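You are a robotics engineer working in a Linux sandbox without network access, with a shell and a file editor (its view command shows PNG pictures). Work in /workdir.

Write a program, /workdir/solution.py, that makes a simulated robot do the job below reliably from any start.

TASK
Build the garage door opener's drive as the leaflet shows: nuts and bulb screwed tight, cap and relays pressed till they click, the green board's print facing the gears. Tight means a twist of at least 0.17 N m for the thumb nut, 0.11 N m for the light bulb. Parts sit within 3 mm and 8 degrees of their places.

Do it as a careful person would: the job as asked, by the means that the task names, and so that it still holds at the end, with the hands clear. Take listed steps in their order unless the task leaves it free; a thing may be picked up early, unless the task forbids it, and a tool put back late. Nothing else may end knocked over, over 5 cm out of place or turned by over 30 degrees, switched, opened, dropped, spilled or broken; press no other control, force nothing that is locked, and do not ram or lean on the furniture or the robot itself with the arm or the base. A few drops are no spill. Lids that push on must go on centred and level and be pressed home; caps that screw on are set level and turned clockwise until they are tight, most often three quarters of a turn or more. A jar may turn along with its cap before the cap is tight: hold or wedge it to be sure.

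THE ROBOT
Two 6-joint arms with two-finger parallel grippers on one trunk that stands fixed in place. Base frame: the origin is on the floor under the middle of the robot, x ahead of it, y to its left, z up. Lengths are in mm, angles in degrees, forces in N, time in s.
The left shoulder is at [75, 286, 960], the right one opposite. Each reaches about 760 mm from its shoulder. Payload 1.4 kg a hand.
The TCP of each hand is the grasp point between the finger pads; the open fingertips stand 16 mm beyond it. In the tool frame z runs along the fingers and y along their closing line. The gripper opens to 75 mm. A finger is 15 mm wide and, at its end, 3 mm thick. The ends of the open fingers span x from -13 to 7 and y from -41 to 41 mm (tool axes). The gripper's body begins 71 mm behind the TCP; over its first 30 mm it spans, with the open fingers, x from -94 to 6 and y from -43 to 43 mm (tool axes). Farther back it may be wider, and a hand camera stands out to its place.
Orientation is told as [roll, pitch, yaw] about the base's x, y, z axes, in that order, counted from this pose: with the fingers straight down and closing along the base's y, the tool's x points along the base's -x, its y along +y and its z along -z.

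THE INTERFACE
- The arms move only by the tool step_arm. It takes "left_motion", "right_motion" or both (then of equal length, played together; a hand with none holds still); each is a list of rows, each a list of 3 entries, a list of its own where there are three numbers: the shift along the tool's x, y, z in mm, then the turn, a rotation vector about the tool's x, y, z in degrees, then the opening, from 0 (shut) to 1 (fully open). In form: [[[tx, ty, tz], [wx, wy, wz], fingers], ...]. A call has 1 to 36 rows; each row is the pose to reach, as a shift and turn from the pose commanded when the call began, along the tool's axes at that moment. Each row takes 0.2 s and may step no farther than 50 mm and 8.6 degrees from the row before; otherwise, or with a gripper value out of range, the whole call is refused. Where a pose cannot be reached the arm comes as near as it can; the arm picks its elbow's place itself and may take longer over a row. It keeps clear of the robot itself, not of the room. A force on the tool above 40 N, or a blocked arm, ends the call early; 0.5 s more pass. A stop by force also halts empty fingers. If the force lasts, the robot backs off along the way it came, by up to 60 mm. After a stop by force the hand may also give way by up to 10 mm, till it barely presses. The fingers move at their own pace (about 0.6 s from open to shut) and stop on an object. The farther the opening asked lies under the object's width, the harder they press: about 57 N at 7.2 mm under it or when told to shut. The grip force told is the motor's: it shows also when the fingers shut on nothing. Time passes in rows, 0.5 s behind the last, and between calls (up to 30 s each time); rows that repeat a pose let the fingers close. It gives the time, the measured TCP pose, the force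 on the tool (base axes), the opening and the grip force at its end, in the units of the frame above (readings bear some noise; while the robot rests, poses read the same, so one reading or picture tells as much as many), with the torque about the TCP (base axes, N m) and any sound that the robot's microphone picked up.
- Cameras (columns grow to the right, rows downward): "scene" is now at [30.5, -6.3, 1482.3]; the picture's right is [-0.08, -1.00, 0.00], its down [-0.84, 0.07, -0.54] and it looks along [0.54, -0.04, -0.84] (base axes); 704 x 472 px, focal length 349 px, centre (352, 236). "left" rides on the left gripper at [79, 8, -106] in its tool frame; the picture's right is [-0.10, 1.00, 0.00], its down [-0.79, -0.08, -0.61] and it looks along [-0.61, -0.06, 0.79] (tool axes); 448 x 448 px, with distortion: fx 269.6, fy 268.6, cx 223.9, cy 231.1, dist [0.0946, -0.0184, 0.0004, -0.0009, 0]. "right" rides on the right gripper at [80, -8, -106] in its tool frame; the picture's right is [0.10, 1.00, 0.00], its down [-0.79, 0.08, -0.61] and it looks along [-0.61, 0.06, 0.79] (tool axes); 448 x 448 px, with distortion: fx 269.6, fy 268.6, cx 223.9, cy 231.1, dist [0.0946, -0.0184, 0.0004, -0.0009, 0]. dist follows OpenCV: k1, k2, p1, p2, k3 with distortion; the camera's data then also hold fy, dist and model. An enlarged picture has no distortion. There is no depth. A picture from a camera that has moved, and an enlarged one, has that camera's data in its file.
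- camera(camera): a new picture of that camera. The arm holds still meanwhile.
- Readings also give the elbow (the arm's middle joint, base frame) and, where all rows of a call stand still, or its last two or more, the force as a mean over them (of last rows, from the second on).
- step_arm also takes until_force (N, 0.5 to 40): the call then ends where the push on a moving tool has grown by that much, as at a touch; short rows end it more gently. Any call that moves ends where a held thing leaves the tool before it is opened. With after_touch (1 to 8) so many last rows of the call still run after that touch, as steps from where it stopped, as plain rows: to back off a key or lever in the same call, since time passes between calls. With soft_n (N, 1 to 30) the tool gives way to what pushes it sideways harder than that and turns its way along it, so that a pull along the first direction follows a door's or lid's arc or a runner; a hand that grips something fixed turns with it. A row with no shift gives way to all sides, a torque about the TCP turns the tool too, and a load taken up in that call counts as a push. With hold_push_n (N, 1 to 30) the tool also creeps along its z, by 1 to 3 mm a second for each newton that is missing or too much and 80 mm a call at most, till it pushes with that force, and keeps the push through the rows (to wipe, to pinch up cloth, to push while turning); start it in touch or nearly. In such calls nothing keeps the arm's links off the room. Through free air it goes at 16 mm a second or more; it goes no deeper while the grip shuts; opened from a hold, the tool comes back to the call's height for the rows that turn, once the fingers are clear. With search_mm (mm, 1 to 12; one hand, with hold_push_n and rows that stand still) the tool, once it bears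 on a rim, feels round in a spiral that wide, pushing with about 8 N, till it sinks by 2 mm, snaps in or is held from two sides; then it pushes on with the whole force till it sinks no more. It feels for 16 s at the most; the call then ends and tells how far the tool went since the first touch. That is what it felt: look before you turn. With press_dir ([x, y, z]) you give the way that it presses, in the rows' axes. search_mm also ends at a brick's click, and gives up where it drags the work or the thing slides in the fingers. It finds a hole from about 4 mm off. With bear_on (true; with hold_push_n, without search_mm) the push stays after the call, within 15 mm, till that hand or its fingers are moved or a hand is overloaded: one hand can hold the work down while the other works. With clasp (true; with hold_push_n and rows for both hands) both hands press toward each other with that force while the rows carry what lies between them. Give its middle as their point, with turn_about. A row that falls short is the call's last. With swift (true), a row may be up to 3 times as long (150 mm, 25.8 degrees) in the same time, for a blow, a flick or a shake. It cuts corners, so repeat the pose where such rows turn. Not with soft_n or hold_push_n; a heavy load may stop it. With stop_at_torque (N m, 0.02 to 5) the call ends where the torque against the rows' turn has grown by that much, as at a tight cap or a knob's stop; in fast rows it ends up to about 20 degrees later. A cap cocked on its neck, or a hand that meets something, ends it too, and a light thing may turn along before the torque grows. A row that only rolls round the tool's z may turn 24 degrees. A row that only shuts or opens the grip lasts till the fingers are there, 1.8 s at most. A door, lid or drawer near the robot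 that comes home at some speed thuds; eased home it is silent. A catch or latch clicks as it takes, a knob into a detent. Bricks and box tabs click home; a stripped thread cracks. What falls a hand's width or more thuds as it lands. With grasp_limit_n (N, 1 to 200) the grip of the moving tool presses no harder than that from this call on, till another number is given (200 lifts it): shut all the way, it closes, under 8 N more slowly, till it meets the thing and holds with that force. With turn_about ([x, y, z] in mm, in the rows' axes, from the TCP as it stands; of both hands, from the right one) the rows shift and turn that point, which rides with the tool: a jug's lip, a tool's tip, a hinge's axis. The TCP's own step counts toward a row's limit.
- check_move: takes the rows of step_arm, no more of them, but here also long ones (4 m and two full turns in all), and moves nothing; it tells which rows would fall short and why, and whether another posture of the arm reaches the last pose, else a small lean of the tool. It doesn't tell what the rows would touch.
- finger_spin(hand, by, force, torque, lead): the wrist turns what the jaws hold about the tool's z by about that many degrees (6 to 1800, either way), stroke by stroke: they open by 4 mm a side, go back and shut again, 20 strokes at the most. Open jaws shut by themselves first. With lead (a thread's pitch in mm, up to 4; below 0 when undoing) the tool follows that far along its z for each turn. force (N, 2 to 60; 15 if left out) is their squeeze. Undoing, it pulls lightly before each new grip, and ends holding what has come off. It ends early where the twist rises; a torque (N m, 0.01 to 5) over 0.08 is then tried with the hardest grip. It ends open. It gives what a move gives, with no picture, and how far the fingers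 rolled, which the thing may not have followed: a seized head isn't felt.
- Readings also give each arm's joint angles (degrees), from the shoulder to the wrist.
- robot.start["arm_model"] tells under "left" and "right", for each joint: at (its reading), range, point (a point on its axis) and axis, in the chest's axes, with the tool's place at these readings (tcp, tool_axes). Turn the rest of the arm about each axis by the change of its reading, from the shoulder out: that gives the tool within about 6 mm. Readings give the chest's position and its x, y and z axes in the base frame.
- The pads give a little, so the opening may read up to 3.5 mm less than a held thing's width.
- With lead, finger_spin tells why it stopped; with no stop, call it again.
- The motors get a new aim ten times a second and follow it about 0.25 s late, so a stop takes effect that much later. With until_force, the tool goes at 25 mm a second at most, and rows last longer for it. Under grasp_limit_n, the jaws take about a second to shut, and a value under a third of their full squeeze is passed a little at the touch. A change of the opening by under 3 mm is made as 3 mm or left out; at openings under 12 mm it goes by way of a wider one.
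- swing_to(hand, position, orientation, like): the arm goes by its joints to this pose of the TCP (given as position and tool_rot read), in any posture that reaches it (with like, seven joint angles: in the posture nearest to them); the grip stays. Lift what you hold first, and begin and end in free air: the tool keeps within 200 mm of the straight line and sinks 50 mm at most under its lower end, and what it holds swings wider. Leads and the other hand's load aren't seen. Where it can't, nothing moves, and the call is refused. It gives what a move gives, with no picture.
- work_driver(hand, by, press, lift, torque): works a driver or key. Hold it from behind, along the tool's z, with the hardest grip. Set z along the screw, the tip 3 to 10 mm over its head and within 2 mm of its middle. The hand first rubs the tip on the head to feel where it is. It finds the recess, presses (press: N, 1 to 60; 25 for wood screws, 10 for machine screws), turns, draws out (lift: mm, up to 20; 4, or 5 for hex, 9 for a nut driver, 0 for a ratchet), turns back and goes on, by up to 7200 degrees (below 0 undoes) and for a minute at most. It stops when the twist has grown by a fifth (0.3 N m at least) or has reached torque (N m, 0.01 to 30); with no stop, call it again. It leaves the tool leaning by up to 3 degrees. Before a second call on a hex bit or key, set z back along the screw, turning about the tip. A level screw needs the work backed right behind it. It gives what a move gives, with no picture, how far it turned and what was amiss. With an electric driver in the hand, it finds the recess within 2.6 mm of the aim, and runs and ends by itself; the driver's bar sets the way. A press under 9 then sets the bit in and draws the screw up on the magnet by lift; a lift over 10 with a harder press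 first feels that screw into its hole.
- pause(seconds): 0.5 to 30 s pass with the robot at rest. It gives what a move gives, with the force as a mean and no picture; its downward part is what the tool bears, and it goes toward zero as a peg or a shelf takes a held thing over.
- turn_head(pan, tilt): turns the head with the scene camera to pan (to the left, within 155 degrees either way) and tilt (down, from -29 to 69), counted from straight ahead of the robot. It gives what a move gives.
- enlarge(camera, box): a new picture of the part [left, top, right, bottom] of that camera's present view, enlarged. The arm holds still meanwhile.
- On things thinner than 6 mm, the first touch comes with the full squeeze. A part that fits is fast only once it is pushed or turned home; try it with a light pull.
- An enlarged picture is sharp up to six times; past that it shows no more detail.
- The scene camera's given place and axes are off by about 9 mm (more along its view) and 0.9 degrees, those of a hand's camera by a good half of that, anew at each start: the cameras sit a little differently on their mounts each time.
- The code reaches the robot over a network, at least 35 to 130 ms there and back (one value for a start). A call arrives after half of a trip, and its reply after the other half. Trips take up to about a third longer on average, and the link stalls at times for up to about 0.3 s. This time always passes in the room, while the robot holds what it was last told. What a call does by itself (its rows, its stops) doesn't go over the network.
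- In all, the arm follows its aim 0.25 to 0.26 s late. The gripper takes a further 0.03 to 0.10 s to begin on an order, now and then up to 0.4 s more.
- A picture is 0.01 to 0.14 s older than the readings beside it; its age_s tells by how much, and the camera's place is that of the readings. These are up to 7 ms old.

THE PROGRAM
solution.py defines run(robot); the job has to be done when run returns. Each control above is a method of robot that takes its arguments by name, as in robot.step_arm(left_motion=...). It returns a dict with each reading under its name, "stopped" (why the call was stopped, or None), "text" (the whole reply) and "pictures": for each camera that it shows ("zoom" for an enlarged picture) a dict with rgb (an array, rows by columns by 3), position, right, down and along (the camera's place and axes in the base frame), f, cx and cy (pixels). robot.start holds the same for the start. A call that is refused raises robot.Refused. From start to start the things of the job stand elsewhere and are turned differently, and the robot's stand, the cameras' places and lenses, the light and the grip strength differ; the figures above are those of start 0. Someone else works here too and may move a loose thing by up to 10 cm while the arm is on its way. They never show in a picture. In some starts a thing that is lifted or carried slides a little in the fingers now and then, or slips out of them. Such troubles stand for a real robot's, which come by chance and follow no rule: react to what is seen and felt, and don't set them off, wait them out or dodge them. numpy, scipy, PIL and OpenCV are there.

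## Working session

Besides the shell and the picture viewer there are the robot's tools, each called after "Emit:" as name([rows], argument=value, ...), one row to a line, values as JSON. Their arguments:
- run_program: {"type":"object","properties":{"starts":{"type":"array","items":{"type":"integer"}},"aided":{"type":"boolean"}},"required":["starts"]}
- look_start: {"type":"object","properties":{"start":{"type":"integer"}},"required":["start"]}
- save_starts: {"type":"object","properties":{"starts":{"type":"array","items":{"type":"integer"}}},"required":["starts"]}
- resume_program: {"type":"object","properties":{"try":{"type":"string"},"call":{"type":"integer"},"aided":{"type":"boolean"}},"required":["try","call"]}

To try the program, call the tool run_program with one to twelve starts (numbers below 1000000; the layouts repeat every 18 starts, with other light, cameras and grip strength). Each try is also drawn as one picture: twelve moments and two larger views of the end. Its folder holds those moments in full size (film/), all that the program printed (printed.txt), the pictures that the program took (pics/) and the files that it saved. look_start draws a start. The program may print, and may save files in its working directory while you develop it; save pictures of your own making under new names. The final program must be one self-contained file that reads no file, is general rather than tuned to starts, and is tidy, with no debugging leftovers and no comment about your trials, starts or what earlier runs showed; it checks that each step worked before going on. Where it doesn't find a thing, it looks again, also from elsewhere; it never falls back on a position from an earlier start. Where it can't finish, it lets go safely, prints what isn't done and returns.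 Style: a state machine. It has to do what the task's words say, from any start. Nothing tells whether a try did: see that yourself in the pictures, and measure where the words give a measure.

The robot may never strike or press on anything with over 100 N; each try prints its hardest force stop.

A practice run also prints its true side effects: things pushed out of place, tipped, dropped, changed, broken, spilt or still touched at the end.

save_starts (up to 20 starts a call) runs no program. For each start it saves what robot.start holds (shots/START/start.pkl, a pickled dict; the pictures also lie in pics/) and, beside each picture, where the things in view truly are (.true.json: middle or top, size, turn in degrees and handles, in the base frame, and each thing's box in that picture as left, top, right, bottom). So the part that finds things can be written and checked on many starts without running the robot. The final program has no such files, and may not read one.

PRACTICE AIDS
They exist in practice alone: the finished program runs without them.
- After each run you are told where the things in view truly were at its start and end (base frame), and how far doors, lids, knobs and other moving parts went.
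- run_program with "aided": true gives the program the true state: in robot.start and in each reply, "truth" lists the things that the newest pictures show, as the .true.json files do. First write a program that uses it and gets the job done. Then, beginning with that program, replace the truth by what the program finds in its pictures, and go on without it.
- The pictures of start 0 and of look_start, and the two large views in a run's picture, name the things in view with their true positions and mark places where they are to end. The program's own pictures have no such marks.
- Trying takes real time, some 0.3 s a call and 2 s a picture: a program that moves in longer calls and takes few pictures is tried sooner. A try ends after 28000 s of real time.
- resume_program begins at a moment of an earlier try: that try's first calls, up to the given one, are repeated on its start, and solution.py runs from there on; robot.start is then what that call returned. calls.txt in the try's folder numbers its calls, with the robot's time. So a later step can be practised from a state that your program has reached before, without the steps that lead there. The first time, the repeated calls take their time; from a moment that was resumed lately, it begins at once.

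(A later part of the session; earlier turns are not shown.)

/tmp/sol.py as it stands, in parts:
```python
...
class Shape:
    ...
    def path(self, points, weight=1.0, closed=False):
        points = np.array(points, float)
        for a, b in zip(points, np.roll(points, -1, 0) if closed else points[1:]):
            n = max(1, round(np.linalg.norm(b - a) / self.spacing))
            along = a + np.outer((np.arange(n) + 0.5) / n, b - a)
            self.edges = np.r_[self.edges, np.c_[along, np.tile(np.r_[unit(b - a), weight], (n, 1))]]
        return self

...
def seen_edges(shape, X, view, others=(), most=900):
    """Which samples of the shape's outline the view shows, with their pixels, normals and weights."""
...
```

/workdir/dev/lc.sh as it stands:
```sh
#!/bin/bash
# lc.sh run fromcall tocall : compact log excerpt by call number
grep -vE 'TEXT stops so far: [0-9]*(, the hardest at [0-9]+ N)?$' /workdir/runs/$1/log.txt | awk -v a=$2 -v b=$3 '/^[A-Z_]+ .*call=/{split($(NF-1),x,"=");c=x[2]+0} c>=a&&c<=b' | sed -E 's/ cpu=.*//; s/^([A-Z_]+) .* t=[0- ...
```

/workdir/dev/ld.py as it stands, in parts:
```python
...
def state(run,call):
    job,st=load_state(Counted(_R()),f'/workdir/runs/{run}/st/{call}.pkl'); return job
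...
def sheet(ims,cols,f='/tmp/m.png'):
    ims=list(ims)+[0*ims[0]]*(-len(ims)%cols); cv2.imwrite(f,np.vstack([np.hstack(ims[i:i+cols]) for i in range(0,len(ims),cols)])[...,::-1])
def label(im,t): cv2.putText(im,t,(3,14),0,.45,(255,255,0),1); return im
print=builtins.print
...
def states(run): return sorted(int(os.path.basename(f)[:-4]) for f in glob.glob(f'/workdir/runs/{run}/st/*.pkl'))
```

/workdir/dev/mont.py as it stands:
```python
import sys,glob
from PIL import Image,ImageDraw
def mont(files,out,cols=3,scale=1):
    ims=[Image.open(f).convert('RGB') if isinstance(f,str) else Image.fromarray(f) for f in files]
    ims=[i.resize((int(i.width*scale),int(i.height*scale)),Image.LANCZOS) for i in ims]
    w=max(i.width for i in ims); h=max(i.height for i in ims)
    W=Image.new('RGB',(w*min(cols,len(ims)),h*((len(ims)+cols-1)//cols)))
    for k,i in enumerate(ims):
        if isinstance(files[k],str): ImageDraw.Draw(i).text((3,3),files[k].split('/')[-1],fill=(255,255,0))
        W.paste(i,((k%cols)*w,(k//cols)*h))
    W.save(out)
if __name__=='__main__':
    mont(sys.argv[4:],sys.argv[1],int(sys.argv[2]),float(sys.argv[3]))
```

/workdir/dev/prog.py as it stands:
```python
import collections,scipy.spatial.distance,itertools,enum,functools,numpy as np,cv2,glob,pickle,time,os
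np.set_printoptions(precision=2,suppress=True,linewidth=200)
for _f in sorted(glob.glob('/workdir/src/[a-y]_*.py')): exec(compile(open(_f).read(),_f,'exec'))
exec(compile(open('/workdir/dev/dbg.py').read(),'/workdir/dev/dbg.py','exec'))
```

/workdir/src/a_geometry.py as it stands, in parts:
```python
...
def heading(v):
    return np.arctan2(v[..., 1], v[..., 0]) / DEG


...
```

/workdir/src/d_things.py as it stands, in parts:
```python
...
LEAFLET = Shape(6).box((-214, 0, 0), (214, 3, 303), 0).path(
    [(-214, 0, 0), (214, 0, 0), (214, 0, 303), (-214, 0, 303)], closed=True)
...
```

```bash
cd /workdir/runs; grep -nE "^(LOCATE|NEXT)" 023_start68/log.txt | cut -c1-70 | sed -n 16,50p; a=$(grep -m1 "LOCATE.*nut" 023_start68/log.txt | sed -E 's/.*call=([0-9]+).*/\1/'); ../dev/lc.sh 023_start68 $a $((a+200)) | cut -c1-330
```

```text
231:LOCATE upper bushing t=429 call=313 cpu=86
267:NEXT upper bushing t=485 call=358 cpu=91
268:LOCATE first thumb nut t=485 call=358 cpu=93
278:LOCATE first thumb nut t=524 call=371 cpu=113
290:LOCATE first thumb nut t=562 call=390 cpu=128
300:LOCATE first thumb nut t=593 call=406 cpu=134
310:LOCATE first thumb nut t=624 call=422 cpu=142
324:LOCATE first thumb nut t=668 call=451 cpu=148
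336:LOCATE first thumb nut t=700 call=471 cpu=154
346:LOCATE first thumb nut t=730 call=487 cpu=161
356:LOCATE first thumb nut t=758 call=503 cpu=167
363:LOCATE first thumb nut t=774 call=513 cpu=171
382:LOCATE first thumb nut t=827 call=547 cpu=183
412:NEXT first thumb nut t=895 call=583 cpu=207
413:LOCATE second thumb nut t=895 call=583 cpu=209
481:NEXT second thumb nut t=1210 call=734 cpu=218
482:LOCATE sprocket t=1210 call=734 cpu=220
509:NEXT sprocket t=1258 call=771 cpu=225
510:LOCATE cap t=1258 call=771 cpu=227
540:NEXT cap t=1322 call=812 cpu=233
541:LOCATE board t=1322 call=812 cpu=235
617:LOCATE board t=1509 call=918 cpu=262
724:NEXT board t=1720 call=1064 cpu=269
725:LOCATE capacitor t=1720 call=1064 cpu=270
768:NEXT capacitor t=1814 call=1120 cpu=289
769:LOCATE first relay t=1814 call=1120 cpu=290
821:NEXT first relay t=1900 call=1175 cpu=305
822:LOCATE second relay t=1900 call=1175 cpu=305
888:NEXT second relay t=2008 call=1246 cpu=315
889:LOCATE bulb t=2008 call=1246 cpu=315
972:NEXT bulb t=2290 call=1395 cpu=327

NEXT@358 
LOCATE@358 | chassis 0.79 729.80 [0.00 -0.03 -0.00 -0.00 -0.00 0.02] 
STUDY@362 | #85 sight l 0.67 157 [-0.9 8.0 0.0] turn 28.60 | lag l [0.1 -0.6 1.1 -0.9 0.1 0.1] | #86 sight l 0.55 144 [6.3 8.1 10.5] turn 169.20 | #87 sight l 0.56 143 [11.2 -7.3 -5.9] turn 0.20 
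APPROACH@371 | !! first thumb nut: no hand can take the part 
RECOVER@371 
LOCATE@371 | chassis 0.79 729.80 [0.00 -0.03 -0.00 -0.00 -0.00 0.01] | found thumb nut [0.71 0.48 0.46 0.63 0.62 0.63 0.75 0.65 0.56 0.00] [708.9 355.9 751.3] 
STUDY@378 | #88 sight l 0.67 158 [-1.2 13.1 -0.7] turn 28.90 | lag l [0.0 -0.5 0.9 -1.0 0.2 0.1] | #89 sight l 0.57 141 [-6.2 16.7 18.0] turn 169.10 | #90 sight l 0.51 153 [-31.4 -36.1 16.6] turn 90.20 
APPROACH@387 | #91 sight l 0.18 75 [-0.3 10.7 17.3] turn 4.30 | !! first thumb nut: the part is no longer where it was 
RECOVER@390 
LOCATE@390 | chassis 0.79 729.80 [-0.00 -0.04 0.00 -0.00 -0.00 0.01] 
STUDY@394 | #92 sight l 0.59 143 [4.9 17.2 -17.3] turn 89.90 | #93 sight l 0.60 142 [-3.0 -18.4 11.6] turn 18.00 | #94 sight l 0.56 154 [-15.7 -11.4 24.3] turn 91.50 
APPROACH@403 | #95 sight l 0.08 107 [3.8 5.5 8.9] turn 2.00 | !! first thumb nut: the part is no longer where it was 
RECOVER@406 
LOCATE@406 | chassis 0.79 729.80 [0.01 -0.03 -0.00 -0.00 -0.00 0.01] 
STUDY@410 | #96 sight l 0.68 155 [-18.2 5.7 0.5] turn 91.30 | #97 sight l 0.49 168 [5.4 0.7 11.7] turn 167.40 | #98 sight l 0.60 155 [-5.7 -13.9 7.6] turn 77.10 
APPROACH@419 | #99 sight l 0.08 126 [13.1 -6.7 7.0] turn 6.90 | !! first thumb nut: the part is no longer where it was 
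RECOVER@422 
LOCATE@422 | chassis 0.79 729.80 [0.00 -0.03 -0.00 -0.00 -0.00 0.01] 
STUDY@426 | #100 sight l 0.72 158 [3.8 8.8 -3.1] turn 96.10 | #101 sight l 0.56 142 [5.7 -14.1 -9.3] turn 165.50 | #102 sight l 0.71 160 [1.9 0.7 -13.6] turn 168.90 
APPROACH@435 | #103 sight l 0.50 142 [-3.4 1.8 -3.8] turn 9.30 | pick left 9.19 lean 80 width 25 39 seat 8.17 tilt 41.52 [650.8 327.1 798.2] | #104 sight l 0.66 157 [-3.2 -1.6 9.0] turn 9.00 
GRASP@441 | reached [0.82 0.63 0.50] | !! first thumb nut: the fingers did not close on the part 
RECOVER@449 
LOCATE@451 | chassis 0.79 729.80 [0.01 -0.03 0.00 -0.00 -0.00 0.01] 
STUDY@455 | #105 sight l 0.62 142 [-6.7 -14.0 5.0] turn 88.00 | #106 sight l 0.61 156 [-8.7 1.6 15.6] turn 42.10 | #107 sight l 0.66 167 [-10.9 -1.4 15.7] turn 96.40 
APPROACH@464 | #108 sight l 0.50 142 [-1.1 -10.2 -3.6] turn 5.50 | pick left 13.05 lean 80 width 25 39 seat 8.17 tilt 46.03 [620.1 301.4 840.0] | #109 sight l 0.30 164 [-5.5 1.7 4.0] turn 1.70 | !! first thumb nut: the part is no longer where it was 
RECOVER@470 
LOCATE@471 | chassis 0.79 729.80 [0.00 -0.04 0.00 -0.00 -0.00 0.01] 
STUDY@475 | #110 sight l 0.61 141 [8.7 3.3 -13.6] turn 88.10 | #111 sight l 0.66 141 [9.6 9.3 -3.6] turn 38.70 | #112 sight l 0.62 159 [0.8 7.6 5.3] turn 76.60 
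APPROACH@484 | #113 sight l 0.10 109 [10.4 -3.5 6.1] turn 2.30 | !! first thumb nut: the part is no longer where it was 
RECOVER@487 
LOCATE@487 | chassis 0.79 729.80 [0.00 -0.03 -0.00 -0.00 -0.00 0.01] 
STUDY@491 | #114 sight l 0.70 158 [-14.3 16.7 -4.7] turn 91.90 | #115 sight l 0.48 144 [-5.2 4.9 10.5] turn 11.40 | #116 sight l 0.51 153 [-2.8 -22.2 17.0] turn 26.20 
APPROACH@500 | #117 sight l 0.30 134 [3.6 -6.4 10.8] turn 4.70 | !! first thumb nut: the part is no longer where it was 
RECOVER@503 
LOCATE@503 | chassis 0.79 729.80 [0.00 -0.02 -0.00 -0.00 -0.00 0.02] 
STUDY@507 | #118 sight l 0.44 167 [9.1 8.4 14.2] turn 102.40 | #119 sight l 0.40 167 [-2.8 -8.1 -1.1] turn 55.20 | !! first thumb nut: the part is not where it seemed to be 
RECOVER@513 
LOCATE@513 | chassis 0.79 729.80 [0.00 -0.03 0.00 -0.00 -0.00 0.02] | found thumb nut [0.72 0.47 0.64 0.73 0.66 0.56 0.00] [708.7 355.2 751.4] 
STUDY@519 | #120 sight l 0.67 157 [-0.3 3.7 -1.3] turn 28.90 | #121 sight l 0.59 143 [-3.6 14.1 16.2] turn 169.10 | #122 sight l 0.58 142 [8.8 7.4 -17.1] turn 2.60 
APPROACH@528 | #123 sight l 0.57 163 [24.1 -12.7 -32.8] turn 5.00 | pick left 88.12 lean -100 width 29 35 seat 1042.57 tilt 143.00 [745.8 366.8 723.0] | lag l [0.1 -1.5 -1.3 -0.8 1.2 -0.3] | #124 sight l 0.65 157 [2.7 5.1 10.0] turn 7.20 
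GRASP@534 | lag l [0.1 -1.5 -0.7 -1.2 -0.2 -0.2] | lag l [0.1 -1.3 -0.4 -1.3 0.0 -0.1] | reached [-21.3 6.8 -3.9] | !! first thumb nut: the fingers did not close on the part 
RECOVER@543 | lag l [-0.1 -0.3 0.9 -1.0 -0.2 -0.1] 
LOCATE@547 | gone thumb nut 0.63 | gone thumb nut 1.00 | tray moved left 0.89 0.88 [1.3 -1.9 0.0 -0.0 0.0 -0.5] | chassis 0.79 729.80 [0.00 -0.03 -0.00 -0.00 -0.00 0.02] | found thumb nut [0.6 0.6 0.5 0.1 0.4 0.6 0.6 1.2 0.0] [552.9 -276.6 755.7] | found thumb nut [0.6 0.6 0.5 0.1 0.4 0.6 0.6 1.0 0.0] [475.3 -305.9 752.1] 
STUDY@556 | #125 sight r 0.67 125 [6.4 -0.2 -7.3] turn 0.40 
```

View /workdir/runs/023_start68/film/00_0s.png

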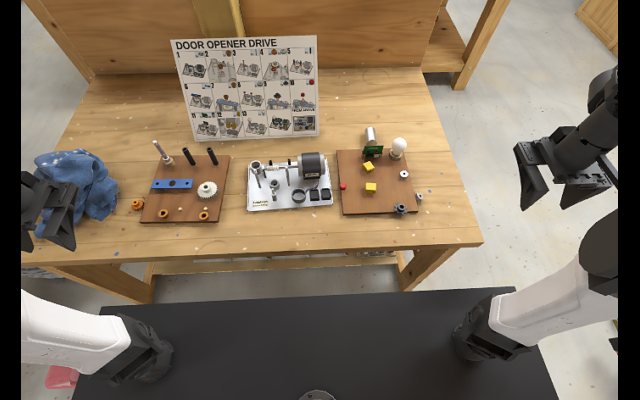

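```bash
cd /workdir/dev; export OMP_NUM_THREADS=1; D=../runs/023_start68/dbg; python mont.py /tmp/m.png 4 0.7 $D/085.jpg $D/086.jpg $D/087.jpg $D/090.jpg $D/100.jpg $D/102.jpg $D/104.jpg $D/125.jpg; cat ../src/c_vision.py
```

```text
# ---------------------------------------------------------------------------------------------
# Vision: shapes are matched to the edges in pictures
# ---------------------------------------------------------------------------------------------
CHANNELS = np.array([[0.33, 0.34, 0.33], [0.7, -0.7, 0], [0.3, 0.3, -0.6]], np.float32)


class View:
    """A picture without distortion, the camera's pose T, the pixels that are free to be used, and the hue that the
    bench's wood has in this camera."""

    def __init__(self, picture, steady=True, wood=None):
        self.rgb, self.steady, self.wood = np.asarray(picture['rgb']), steady, wood
        self.f, self.centre = picture['f'], np.array([picture['cx'], picture['cy']]) - 0.5
        along = unit(picture['along'])
        right = unit(cross(picture['down'], along))
        self.T = pose(np.c_[right, cross(along, right), along], picture['position'])
        self.soft = cv2.GaussianBlur(cv2.transform(self.rgb.astype(np.float32), CHANNELS), (0, 0), 0.7)
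        self.free = np.ones(self.rgb.shape[:2], np.uint8)
        self.glare = cv2.erode(np.uint8(self.rgb.min(2) > 244), np.ones((5, 5), np.uint8))
        self.fields = {}

    def project(self, points):
        local = (points - self.T[:3, 3]) @ self.T[:3, :3]
        return local[..., :2] / np.maximum(local[..., 2:], 1) * self.f + self.centre

    def ray(self, uv):
        uv = (np.asarray(uv, float) - self.centre) / self.f
        return unit(np.concatenate([uv, np.ones_like(uv[..., :1])], -1) @ self.T[:3, :3].T)

    def on_level(self, uv, z):
        ray = self.ray(uv)
        return self.T[:3, 3] + ray * ((z - self.T[2, 3]) / np.minimum(ray[..., 2:], -0.05))

    def shows(self, uv, border=3):
        inside = np.all((uv > border) & (uv < np.array(self.free.shape[::-1]) - 1 - border), 1)
        inside[inside] = self.free[uv[inside, 1].astype(int), uv[inside, 0].astype(int)] > 0
        return inside

    def scale(self, point):
        """Pixels for each millimetre at that point."""
        return self.f / max((point - self.T[:3, 3]) @ self.T[:3, 2], 20)

    def scale_on_level(self, z):
        return self.scale(self.on_level(self.pixels()[self.free > 0].mean(0), z))

    def sample(self, image, points):
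        """An image of this view's size, read where a grid of points shows."""
        uv = self.project(points).astype(np.float32)
        return cv2.remap(image, uv[..., 0], uv[..., 1], cv2.INTER_LINEAR)

    def pixels(self):
        return np.dstack(np.indices(self.free.shape)[::-1])

    def silhouette(self, shape, X, grow=0):
        mask = np.zeros_like(self.free)
        for points in shape.hulls():
            corners = np.rint(self.project(apply(X, points)).clip(-9999, 9999)).astype(np.int32)
            cv2.fillConvexPoly(mask, cv2.convexHull(corners), 1)
        return cv2.dilate(mask, np.ones((2 * grow + 1, 2 * grow + 1), np.uint8))

    def tones(self):
        """Logarithms of red over green, of green over blue, and of the brightness."""
        r, g, b = np.moveaxis(np.log(cv2.GaussianBlur(self.rgb.astype(np.float32), (0, 0), 0.8) + 8), 2, 0)
        return np.dstack([r - g, g - b, (r + g + b) / 3])

    def colours(self):
        """Masks of the parts' colours, judged against the wood's."""
        tones = self.tones()
        a, b, light = np.moveaxis(tones - np.float32([*self.wood, np.percentile(tones[..., 2], 70)]), 2, 0)
        yellow = (b - 1.8 * a > 0.33) & (a > -0.25) & (b > 0.05)
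        red, green, blue = a - b > 0.55, (a < -0.3) & (b > -0.15), b < -0.55
        grey = (b < -0.14) & ~(red | green | blue)
        return dict(yellow=yellow, red=red, green=green, blue=blue, light=grey & (light > -0.65),
                    dark=grey & (light < -0.6), orange=(a + b > 0.3 - 0.25 * light) & (b > 0.12) & ~yellow)

    def edge_field(self, blur):
        """Edge directions as doubled angles, so that parallel edges add up and crossing ones cancel."""
        if blur not in self.fields:
            gx, gy = (cv2.Sobel(self.soft, cv2.CV_32F, *order, scale=1 / 8) for order in ((1, 0), (0, 1)))
            xx, yy, xy = (gx * gx).sum(2), (gy * gy).sum(2), (gx * gy).sum(2)
            faint = (0.035 * (self.soft[..., 0] + 40)) ** 2
            field = np.dstack([xx - yy, 2 * xy]) * (self.free / (xx + yy + faint))[..., None]
            self.fields[blur] = cv2.GaussianBlur(field, (0, 0), blur) * np.float32(np.sqrt(1 + blur ** 2 / 1.5))
        return self.fields[blur]

    def edges_across(self, uv, normal, reach):
        """The offsets and strengths of the four best edges along each normal."""
        steps = np.arange(-reach - 2, reach + 3, dtype=np.float32)
        strip = 0
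        for side in (-1.3, 0, 1.3):
            x = uv[:, :1] + steps * normal[:, :1] + side * normal[:, 1:]
            y = uv[:, 1:] + steps * normal[:, 1:] - side * normal[:, :1]
            strip = strip + cv2.remap(self.soft, x.astype(np.float32), y.astype(np.float32), cv2.INTER_LINEAR,
                                      borderMode=cv2.BORDER_REPLICATE) / 3
        slope = np.sqrt(np.sum((strip[:, 2:] - strip[:, :-2]) ** 2, 2)) / 2
        before, here, after = slope[:, :-2], slope[:, 1:-1], slope[:, 2:]
        offset = steps[2:-2] + 0.5 * (after - before) / np.maximum(2 * here - before - after, 1e-6)
        faint = 0.03 * (strip[:, 2:-2, 0] + 40)
        strength = np.where((here > before) & (here >= after), here ** 2 / (here ** 2 + faint ** 2), 0)
        best = np.argsort(-strength * (1 + here / 500), 1)[:, :4]
        return np.clip(np.take_along_axis(offset, best, 1), -99, 99), np.take_along_axis(strength, best, 1)


def seen_edges(shape, X, view, others=(), most=900):
    """Which samples of the shape's outline the view shows, with their pixels, normals and weights."""
    eye = apply(inv(X), view.T[:3, 3])
    rows = shape.outline(eye)
    points = apply(X, rows[:, :3])
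    uv = view.project(points)
    keep = np.flatnonzero(view.shows(uv) & (rows[:, 6] > 0) & ((points - view.T[:3, 3]) @ view.T[:3, 2] > 20))
    if len(keep) > 2 * most:
        keep = keep[(np.arange(2 * most) * 0.6180339 % 1 * len(keep)).astype(int)]
    keep = keep[~shape.hides(rows[keep, :3], eye)]
    for other, T in others:
        back = inv(T)
        keep = keep[~other.hides(apply(back, points[keep]), apply(back, view.T[:3, 3]), 0.3)]
    tangent = unit(view.project(points[keep] + 0.1 * rows[keep, 3:6] @ X[:3, :3].T) - uv[keep])
    return keep, uv[keep], tangent[:, ::-1] * (1, -1), rows[keep, 6]


def best_shift(view, uv, normal, weight, reach, blur=2.0):
    """The shift in pixels that lays these edge samples best on the picture's edges, and its score."""
    if len(uv) < 10:
        return np.zeros(2), 0.0
    low = np.floor(uv.min(0)).astype(int)
    at = np.rint(uv).astype(int) - low
    stencil = np.zeros((at[:, 1].max() + 1, at[:, 0].max() + 1, 2), np.float32)
    np.add.at(stencil, (at[:, 1], at[:, 0]), weight[:, None] * np.c_[
        normal[:, 0] ** 2 - normal[:, 1] ** 2, 2 * normal[:, 0] * normal[:, 1]])
    field = cv2.copyMakeBorder(view.edge_field(blur), *[reach] * 4, cv2.BORDER_CONSTANT)
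    field = field[low[1]:low[1] + stencil.shape[0] + 2 * reach, low[0]:low[0] + stencil.shape[1] + 2 * reach]
    scores = cv2.matchTemplate(field, stencil, cv2.TM_CCORR) / weight.sum()
    _, score, _, where = cv2.minMaxLoc(scores)
    return np.array(where, float) - reach, score


class Match:
    """A fitted pose X, the share of the outline that was found, and the fit's information matrix."""

    def __init__(self, X, score=0.0, count=0, information=np.zeros((6, 6))):
        self.X, self.score, self.count, self.information = X, score, count, information

    @property
    def evidence(self):
        """Of two poses of one shape in one view, the likelier explains more edges."""
        return (self.score - 0.25) * self.count ** 0.5


def pick_edges(offsets, strengths, moved, width):
    """Each sample's miss to its likeliest edge, and how far that edge is to be trusted."""
    miss = offsets - moved[:, None]
    likely = strengths * np.exp(-0.5 * (miss / width) ** 2)
    best = np.argmax(likely, 1)[:, None]
    return np.take_along_axis(miss, best, 1)[:, 0], np.take_along_axis(likely, best, 1)[:, 0]


def fit(shape, X, views, prior, stiffness, reaches=(10, 5, 3), others=()):
    """Refines the pose X of a shape in one or more views, held toward a prior pose."""
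    match = Match(X)
    for reach in reaches:
        slopes, offsets, strengths, weights = [], [], [], []
        for view in views:
            keep, uv, normal, weight = seen_edges(shape, X, view, others)
            if len(keep) < 6:
                continue
            points = apply(X, shape.outline(apply(inv(X), view.T[:3, 3]))[keep, :3])
            local = (points - view.T[:3, 3]) @ view.T[:3, :3]
            pull = np.c_[normal, -np.sum(normal * local[:, :2], 1) / local[:, 2]] * (view.f / local[:, 2:])
            pull = pull @ view.T[:3, :3].T
            slopes.append(np.c_[pull, cross(points - X[:3, 3], pull) * DEG])
            found = view.edges_across(uv, normal, reach)
            dazzled = view.glare[uv[:, 1].astype(int), uv[:, 0].astype(int)]
            offsets.append(found[0]), strengths.append(found[1]), weights.append(weight * (1 - 0.85 * dazzled))
        if not slopes:
            return match
        J, offsets, strengths, weights = map(np.concatenate, (slopes, offsets, strengths, weights))
        share = min(1.0, 60 * len(slopes) / weights.sum())
        step, back = np.zeros(6), difference(prior, X)
        for width in np.array([0.6, 0.5, 0.4, 0.3, 0.25, 0.25]) * reach:
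            miss, trust = pick_edges(offsets, strengths, J @ step, width)
            w = trust * weights * share / (0.6 * width) ** 2
            information = J.T @ (J * w[:, None])
            step += np.linalg.solve(information + stiffness, J.T @ (w * miss) + stiffness @ (back - step))
        X = nudged(X, step)
        trust = pick_edges(offsets, strengths, J @ step, 1.2)[1]
        match = Match(X, trust @ weights / weights.sum(), weights.sum(), information)
    return match


def roughly(shape, poses, view, reach, others=(), turning=False):
    """Scores and poses, the best first, after moving each by up to reach pixels onto the picture's edges.
    They slide along the bench in the scene camera, and else shift or turn across the line of sight."""
    tried = []
    for X in poses:
        _, uv, normal, weight = seen_edges(shape, X, view, others, 900 if len(poses) < 6 else 250)
        shift, score = best_shift(view, uv, normal, weight, int(reach))
        if score > 0:
            ends = uv.mean(0) + [0 * shift, shift]
            if view.steady:
                X = shifted(X, np.subtract(*view.on_level(ends[::-1], X[2, 3])))
            elif turning:
                X = turned(X, arc(*view.ray(ends)), view.T[:3, 3])
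            else:
                X = shifted(X, view.T[:3, :2] @ shift / view.scale(X[:3, 3]))
            tried.append((score, X))
    return sorted(tried, key=lambda entry: -entry[0])


def search(shape, poses, view, stiffness, reach, others=(), best=3, turning=False, reaches=(10, 7, 5, 3)):
    """Fits, the best first, of a shape that lies in about one of these poses."""
    matches = [fit(shape, X, [view], X, stiffness, reaches, others)
               for _, X in roughly(shape, poses, view, reach, others, turning)[:best]]
    return sorted(matches, key=lambda match: -match.score) or [Match(poses[0])]


def polished(shape, match, view, stiffness, shifts, others=()):
    """The best of the fits that start from a match and from these shifts of it."""
    fits = [fit(shape, X, [view], X, stiffness, (5, 4, 3), others) for X in shifted(match.X, shifts)]
    return max([match] + fits, key=lambda entry: entry.score)


def peaks(mask, size, count):
    """The pixels around which most of a mask lies, for things of about this size."""
    density = cv2.GaussianBlur(mask.astype(np.float32), (0, 0), size / 3)
    found = []
    for _ in range(count):
        _, most, _, where = cv2.minMaxLoc(density)
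        if most < 0.12:
            break
        found.append((most, np.array(where, float)))
        cv2.circle(density, where, int(size), 0, -1)
    return found


def line_contrast(view, middle, along, across):
    """How sharply a thin line or step shows within a millimetre of this stretch."""
    image, best = np.log(view.rgb.astype(np.float32) + 8), 0.0
    a, b = (grid[..., None] for grid in np.meshgrid(np.arange(-2, 2.01, 0.1), np.linspace(-1, 1, 100)))
    for skew in np.linspace(-0.06, 0.06, 5) * norm(along):
        red, green, _ = view.sample(image, middle + b * along + (a + skew * b) * across).mean(0).T
        profile = np.c_[(red + green) / 2, 2 * (red - green)]
        best = max(best, norm(profile[7:-7] - (profile[4:-10] + profile[10:-4]) / 2).max())
    return best
```

View /tmp/m.png

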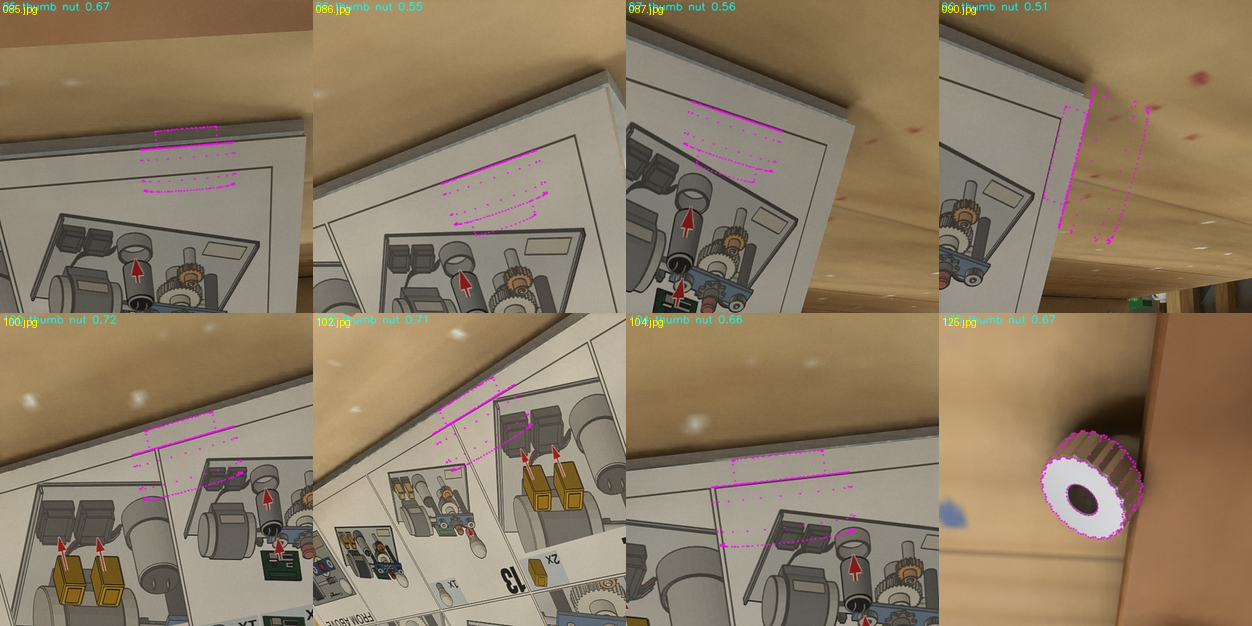

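```bash
cd /workdir/dev; export OMP_NUM_THREADS=1; grep -n "LEAFLET" -A6 ../src/d_things.py | head -40; cat > /tmp/a.py <<'E'
from ld import *
import pickle
ims=[]
for r in sorted(glob.glob('/workdir/runs/02[123]_*')):
    r=os.path.basename(r); s=states(r)
    job=state(r,s[0]); w=job.world
    v=w.camera; v.T=w.correction@v.T
    im=v.rgb.copy()
    if w.leaflet:
        for u in seen_edges(LEAFLET,w.leaflet.X,v,most=3000)[1]: cv2.circle(im,tuple(np.rint(u*8).astype(int)),5,(255,0,255),-1,cv2.LINE_AA,3)
    ims.append(label(np.ascontiguousarray(im[20:220,200:500]),r[-7:]+' L%d'%(int(r[9:])%18)))
sheet(ims,6)
E
PYTHONPATH=$PYTHONPATH:. python /tmp/a.py
```

```text
61:LEAFLET = Shape(6).box((-214, 0, 0), (214, 3, 303), 0).path(
62-    [(-214, 0, 0), (214, 0, 0), (214, 0, 303), (-214, 0, 303)], closed=True)
63:LEAFLET_LEAN = turns(0, -31)
64-GRIP_POINT = np.array([-0.5, 0.0, 9.0])
65-
66-
67-def tilts(*rings):
68-    """Orientations with the axis tilted: each ring gives a tilt and in how many directions."""
69-    return [rot(level(360 * k / count) * tilt) for tilt, count in rings for k in range(count)]Traceback (most recent call last):
  File "/tmp/a.py", line 6, in <module>
    job=state(r,s[0]); w=job.world
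                ~^^^
IndexError: list index out of range
```

View /tmp/m.png

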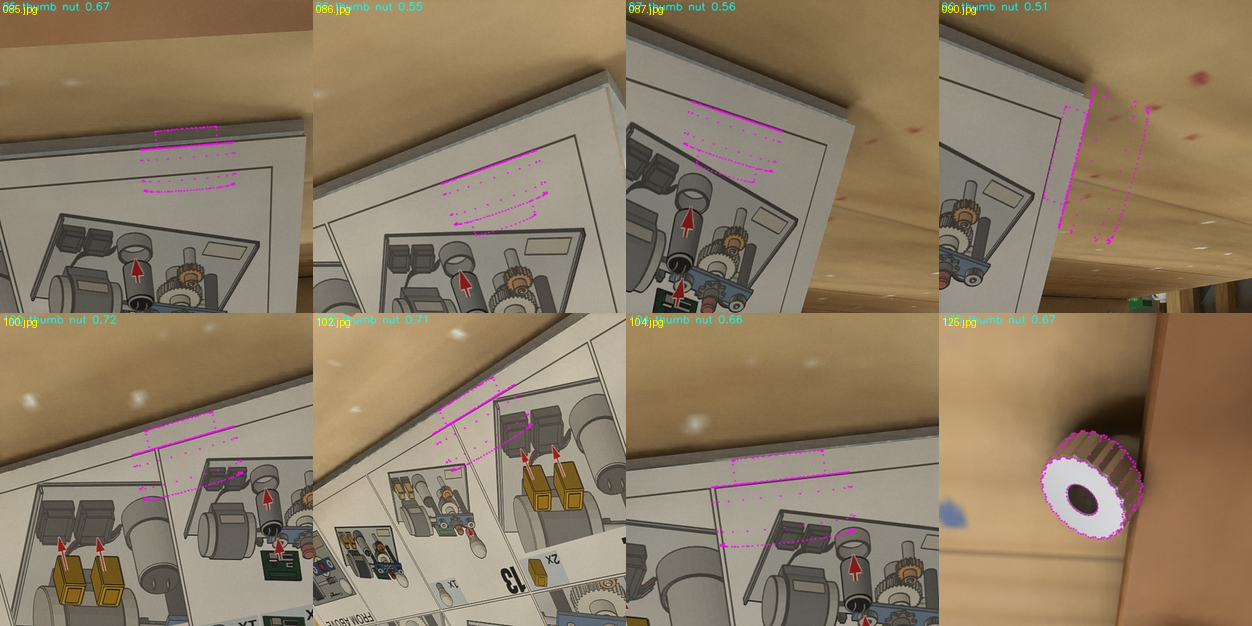

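```bash
cd /workdir/dev; export OMP_NUM_THREADS=1; sed -i "s/    job=state(r,s\[0\]); w=job.world/    if not s: continue\n    job=state(r,s[0]); w=job.world/" /tmp/a.py; PYTHONPATH=$PYTHONPATH:. python /tmp/a.py
```

```text
(no output)
```

View /tmp/m.png

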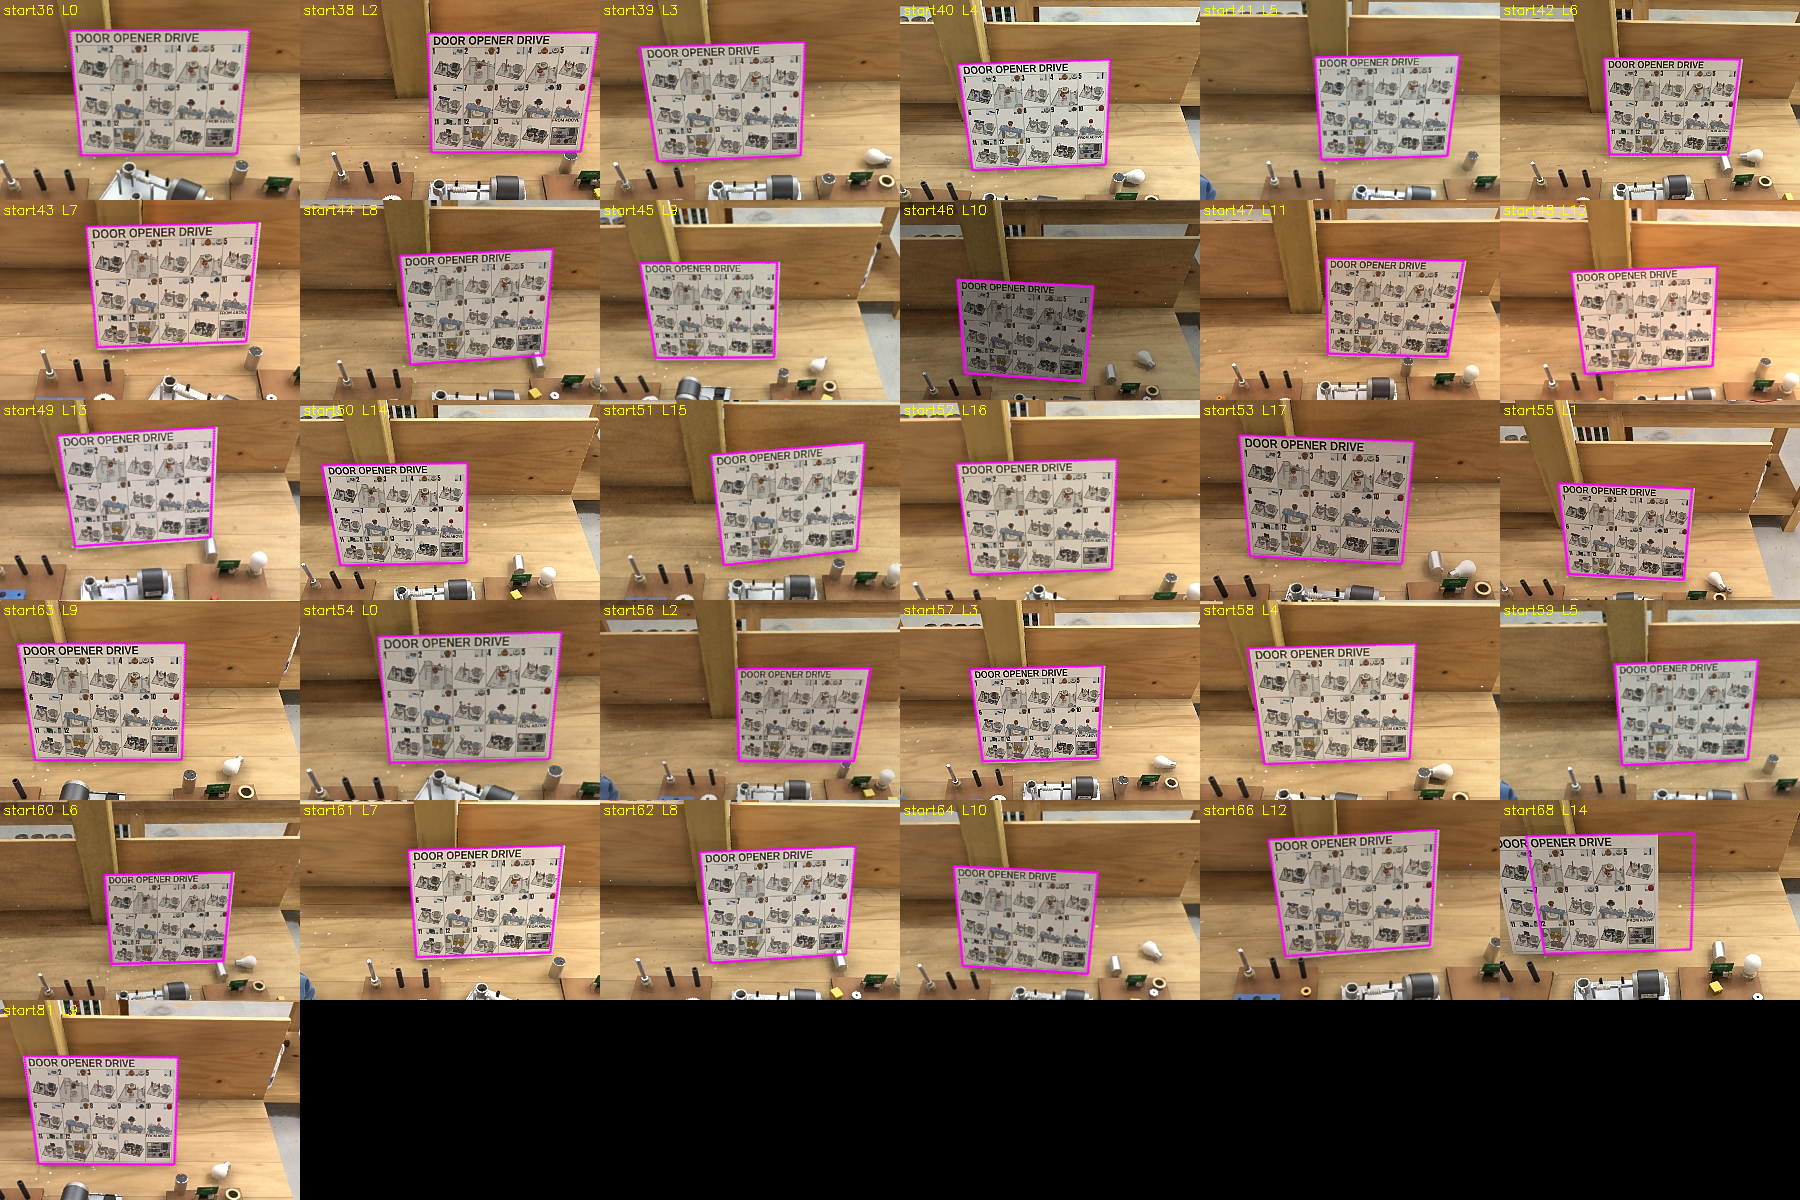

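```bash
cd /workdir/dev; export OMP_NUM_THREADS=1; cat fake.py; ls ../shots | tr '\n' ' '; cat > /tmp/a.py <<'E'
from ld import *
import pickle
np.set_printoptions(precision=0,suppress=True,linewidth=200)
for r in sorted(glob.glob('/workdir/runs/02[123]_*'),key=lambda r:int(r.split('start')[1])%18):
    r=os.path.basename(r); s=states(r)
    if not s: continue
    job=state(r,s[0]); w=job.world
    P=np.array([t.middle for t in w.loose])
    print(r,int(r[9:])%18,'ch',w.chassis.X[:3,3],'leaf',w.leaflet.X[:2,3],round(float(heading(w.leaflet.X[:3,0]))),'trays',*[t.X[:2,3]-w.chassis.X[:2,3] for t in w.trays.values()],'parts',P.min(0)[:2],P.max(0)[:2],len(P))
E
PYTHONPATH=$PYTHONPATH:. python /tmp/a.py
```

```text
from parts import *
class Fake:
    def __init__(s,run):
        P=[loadpic(f) for f in sorted(glob.glob(f'/workdir/runs/{run}/pics/*.png')) if ('scene' in f or 'zoom' in f) and '000_' not in f]
        s.base=[p for p in P if p['rgb'].shape[1]==704 and p['cx']==352 and p['cy']==236][0]
        s.P=sorted([p for p in P if p['rgb'].shape[1]==704],key=lambda p:p['f'])
    def turn_head(s,**k): pass
    def camera(s,camera): return {'pictures':{'scene':s.base}}
    def enlarge(s,camera,box):
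        k=704/(box[2]-box[0]); f=s.base['f']*k; c=(np.array([352,236])-box[:2])*k; out=np.zeros((472,704,3),np.uint8)
        for p in s.P:
            a=f/p['f']; im=p['rgb'] if a>.8 else cv2.GaussianBlur(p['rgb'],(0,0),.35/a)
            M=np.array([[a,0,c[0]-.5-a*(p['cx']-.5)],[0,a,c[1]-.5-a*(p['cy']-.5)]])
            m=cv2.warpAffine(np.ones((472,704),np.uint8),M,(704,472),flags=cv2.INTER_NEAREST); m=cv2.erode(m,np.ones((5,5)))>0
            out[m]=cv2.warpAffine(im,M,(704,472),flags=cv2.INTER_CUBIC,borderMode=cv2.BORDER_REPLICATE)[m]
        return {'pictures':{'zoom':{**s.base,'rgb':out,'f':f,'cx':c[0],'cy':c[1]}}}
NAMES={'bushing':'flanged bushing','shaft':'drive shaft','sprocket':'chain sprocket','spacer':'long spacer','plate':'bearing plate','cap':'shaft cap','board':'logic board','capacitor':'start capacitor','relay':'motor relay','bulb':'light bulb'}
def report(W,s,quiet=True):
    T=truth(s%18); ch=[t for t in T if t['name']=='opener chassis'][0]; C=pose(turns(2,ch['yaw']),ch['centre'][:2]+[740]); fix=C@inv(W.chassis.X); out=[]
    for th in W.loose:
        c=apply(fix@th.X,th.kind.middle); L=[t for t in T if t['name']==NAMES.get(th.kind.name,th.kind.name)]; tilt=angle(th.X[:3,2],EZ)
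        t=min(L,key=lambda t:norm(c-t['centre']),default=None)
        if t is None or norm(c-t['centre'])>30: out.append(f'{th.kind.name}? {c.round()} t{tilt:.0f}'); continue
        d=c-t['centre']; dt=tilt-t.get('tilt',0)
        if not quiet or norm(d)>6 or abs(dt)>8: out.append(f'{th.kind.name} d{d.round()} t{tilt:.0f}/{t.get("tilt",0)}')
    print(s,len(W.loose),'chassis',difference(W.chassis.X,C).round(1)[[0,1,2,5]],'; '.join(out))
def show(W,views):
    return [draw(v,[(t.shape,t.X) for t in W.things()],1) for v in views]
if __name__=='__main__':
    ims=[]
    for run in sys.argv[1:]:
        t=time.process_time(); W=World(Fake(run)); W.turn_head(0,57); ok=W.find_fixtures(); t1=time.process_time()
        W.review(True); W.find_parts({k:k.count for k in KINDS},W.views,W.look_at); print(ok,W.leaflet is not None,round(t1-t,1),round(time.process_time()-t1,1),end=' '); report(W,int(run.split('start')[1]))
        ims+=show(W,[W.look_over(*z) for z in W.ZONES.values()])
    mont(ims,"/tmp/a%s.png"%sys.argv[1][-1],2,1)
0 1 10 11 12 13 14 15 16 17 2 3 4 5 6 7 8 9 021_start36 0 ch [535.  -3. 745.] leaf [709. -20.] -89 trays [-36. 277.] [ -38. -301.] parts [ 369. -422.] [687. 408.] 17
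023_start54 0 ch [510. -30. 750.] leaf [684. -48.] -89 trays [-35. 277.] [ -39. -301.] parts [ 343. -449.] [661. 382.] 17
022_start55 1 ch [486. 150. 743.] leaf [692.  97.] -94 trays [ 21. 262.] [  -3. -298.] parts [ 350. -265.] [643. 528.] 17
023_start56 2 ch [543. -73. 744.] leaf [ 753. -166.] -91 trays [ 13. 281.] [  -5. -291.] parts [ 394. -459.] [673. 344.] 17
021_start38 2 ch [524. -65. 740.] leaf [ 733. -157.] -90 trays [ 12. 281.] [  -4. -291.] parts [ 374. -451.] [653. 352.] 17
023_start57 3 ch [556. -30. 735.] leaf [774.  44.] -88 trays [ -8. 271.] [ -11. -286.] parts [ 409. -417.] [722. 392.] 17
021_start39 3 ch [532.  -8. 737.] leaf [721.  67.] -87 trays [-13. 271.] [  -4. -287.] parts [ 390. -398.] [706. 414.] 17
023_start58 4 ch [486.  91. 736.] leaf [709.  43.] -87 trays [  7. 270.] [ -15. -298.] parts [ 339. -327.] [651. 490.] 17
021_start40 4 ch [478.  90. 741.] leaf [701.  40.] -87 trays [  6. 270.] [ -14. -298.] parts [ 331. -329.] [644. 488.] 17
023_start59 5 ch [ 505. -125.  732.] leaf [ 738. -115.] -87 trays [ 16. 287.] [  17. -284.] parts [ 390. -530.] [696. 291.] 17
021_start41 5 ch [ 514. -120.  738.] leaf [ 746. -112.] -87 trays [ 17. 287.] [  16. -284.] parts [ 397. -525.] [704. 295.] 17
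023_start60 6 ch [545. -12. 711.] leaf [786. -61.] -88 trays [-18. 284.] [   2. -285.] parts [ 411. -430.] [754. 365.] 17
021_start42 6 ch [545.  -7. 745.] leaf [785. -61.] -89 trays [-13. 284.] [  -3. -285.] parts [ 418. -426.] [748. 372.] 17
021_start43 7 ch [ 496. -102.  738.] leaf [770. -60.] -87 trays [ 40. 285.] [  42. -288.] parts [ 423. -491.] [675. 318.] 17
023_start61 7 ch [ 486. -138.  736.] leaf [ 761. -101.] -87 trays [ 44. 284.] [  37. -288.] parts [ 418. -526.] [663. 283.] 17
021_start44 8 ch [500. -64. 729.] leaf [735. -85.] -84 trays [ 33. 292.] [  31. -281.] parts [ 393. -454.] [704. 357.] 17
023_start62 8 ch [499. -65. 732.] leaf [735. -87.] -84 trays [ 34. 291.] [  31. -281.] parts [ 394. -455.] [704. 356.] 17
021_start45 9 ch [501. 164. 729.] leaf [777. 133.] -90 trays [ 22. 246.] [  26. -341.] parts [ 390. -280.] [714. 552.] 17
022_start63 9 ch [462. 166. 732.] leaf [712. 128.] -90 trays [ 23. 246.] [  24. -341.] parts [ 351. -277.] [675. 555.] 17
023_start81 9 ch [464. 182. 737.] leaf [713. 145.] -90 trays [ 22. 246.] [  26. -341.] parts [ 353. -261.] [677. 571.] 17
022_start46 10 ch [499.  17. 720.] leaf [694. 100.] -96 trays [ 24. 300.] [  28. -272.] parts [ 363. -376.] [761. 435.] 17
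023_start64 10 ch [501.   9. 751.] leaf [695.  93.] -95 trays [ 23. 300.] [  30. -272.] parts [ 362. -383.] [764. 428.] 17
022_start47 11 ch [543. -15. 742.] leaf [ 781. -128.] -92 trays [-10. 287.] [   0. -278.] parts [ 424. -439.] [673. 410.] 17
022_start48 12 ch [505. -72. 730.] leaf [705.   9.] -84 trays [ 22. 306.] [  22. -266.] parts [ 395. -437.] [692. 384.] 17
023_start66 12 ch [ 521. -104.  748.] leaf [745. -19.] -85 trays [ 23. 306.] [  21. -266.] parts [ 412. -469.] [706. 352.] 17
022_start49 13 ch [533.  66. 765.] leaf [781.  27.] -85 trays [ 16. 294.] [  17. -278.] parts [ 386. -333.] [717. 499.] 17
023_start68 14 ch [535.  77. 745.] leaf [731.  98.] -87 trays [ -4. 308.] [  12. -265.] parts [ 420. -265.] [771. 519.] 17
022_start50 14 ch [540.  53. 725.] leaf [733. 166.] -88 trays [  1. 308.] [   8. -265.] parts [ 427. -331.] [710. 496.] 17
022_start51 15 ch [528. -58. 753.] leaf [ 723. -125.] -81 trays [  4. 311.] [  -6. -261.] parts [ 385. -411.] [634. 399.] 17
022_start52 16 ch [478. -20. 740.] leaf [676.  30.] -87 trays [-26. 287.] [ -17. -284.] parts [ 346. -401.] [592. 416.] 17
022_start53 17 ch [491.  50. 755.] leaf [693.  74.] -94 trays [-14. 270.] [  -5. -308.] parts [ 328. -356.] [660. 470.] 17
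```

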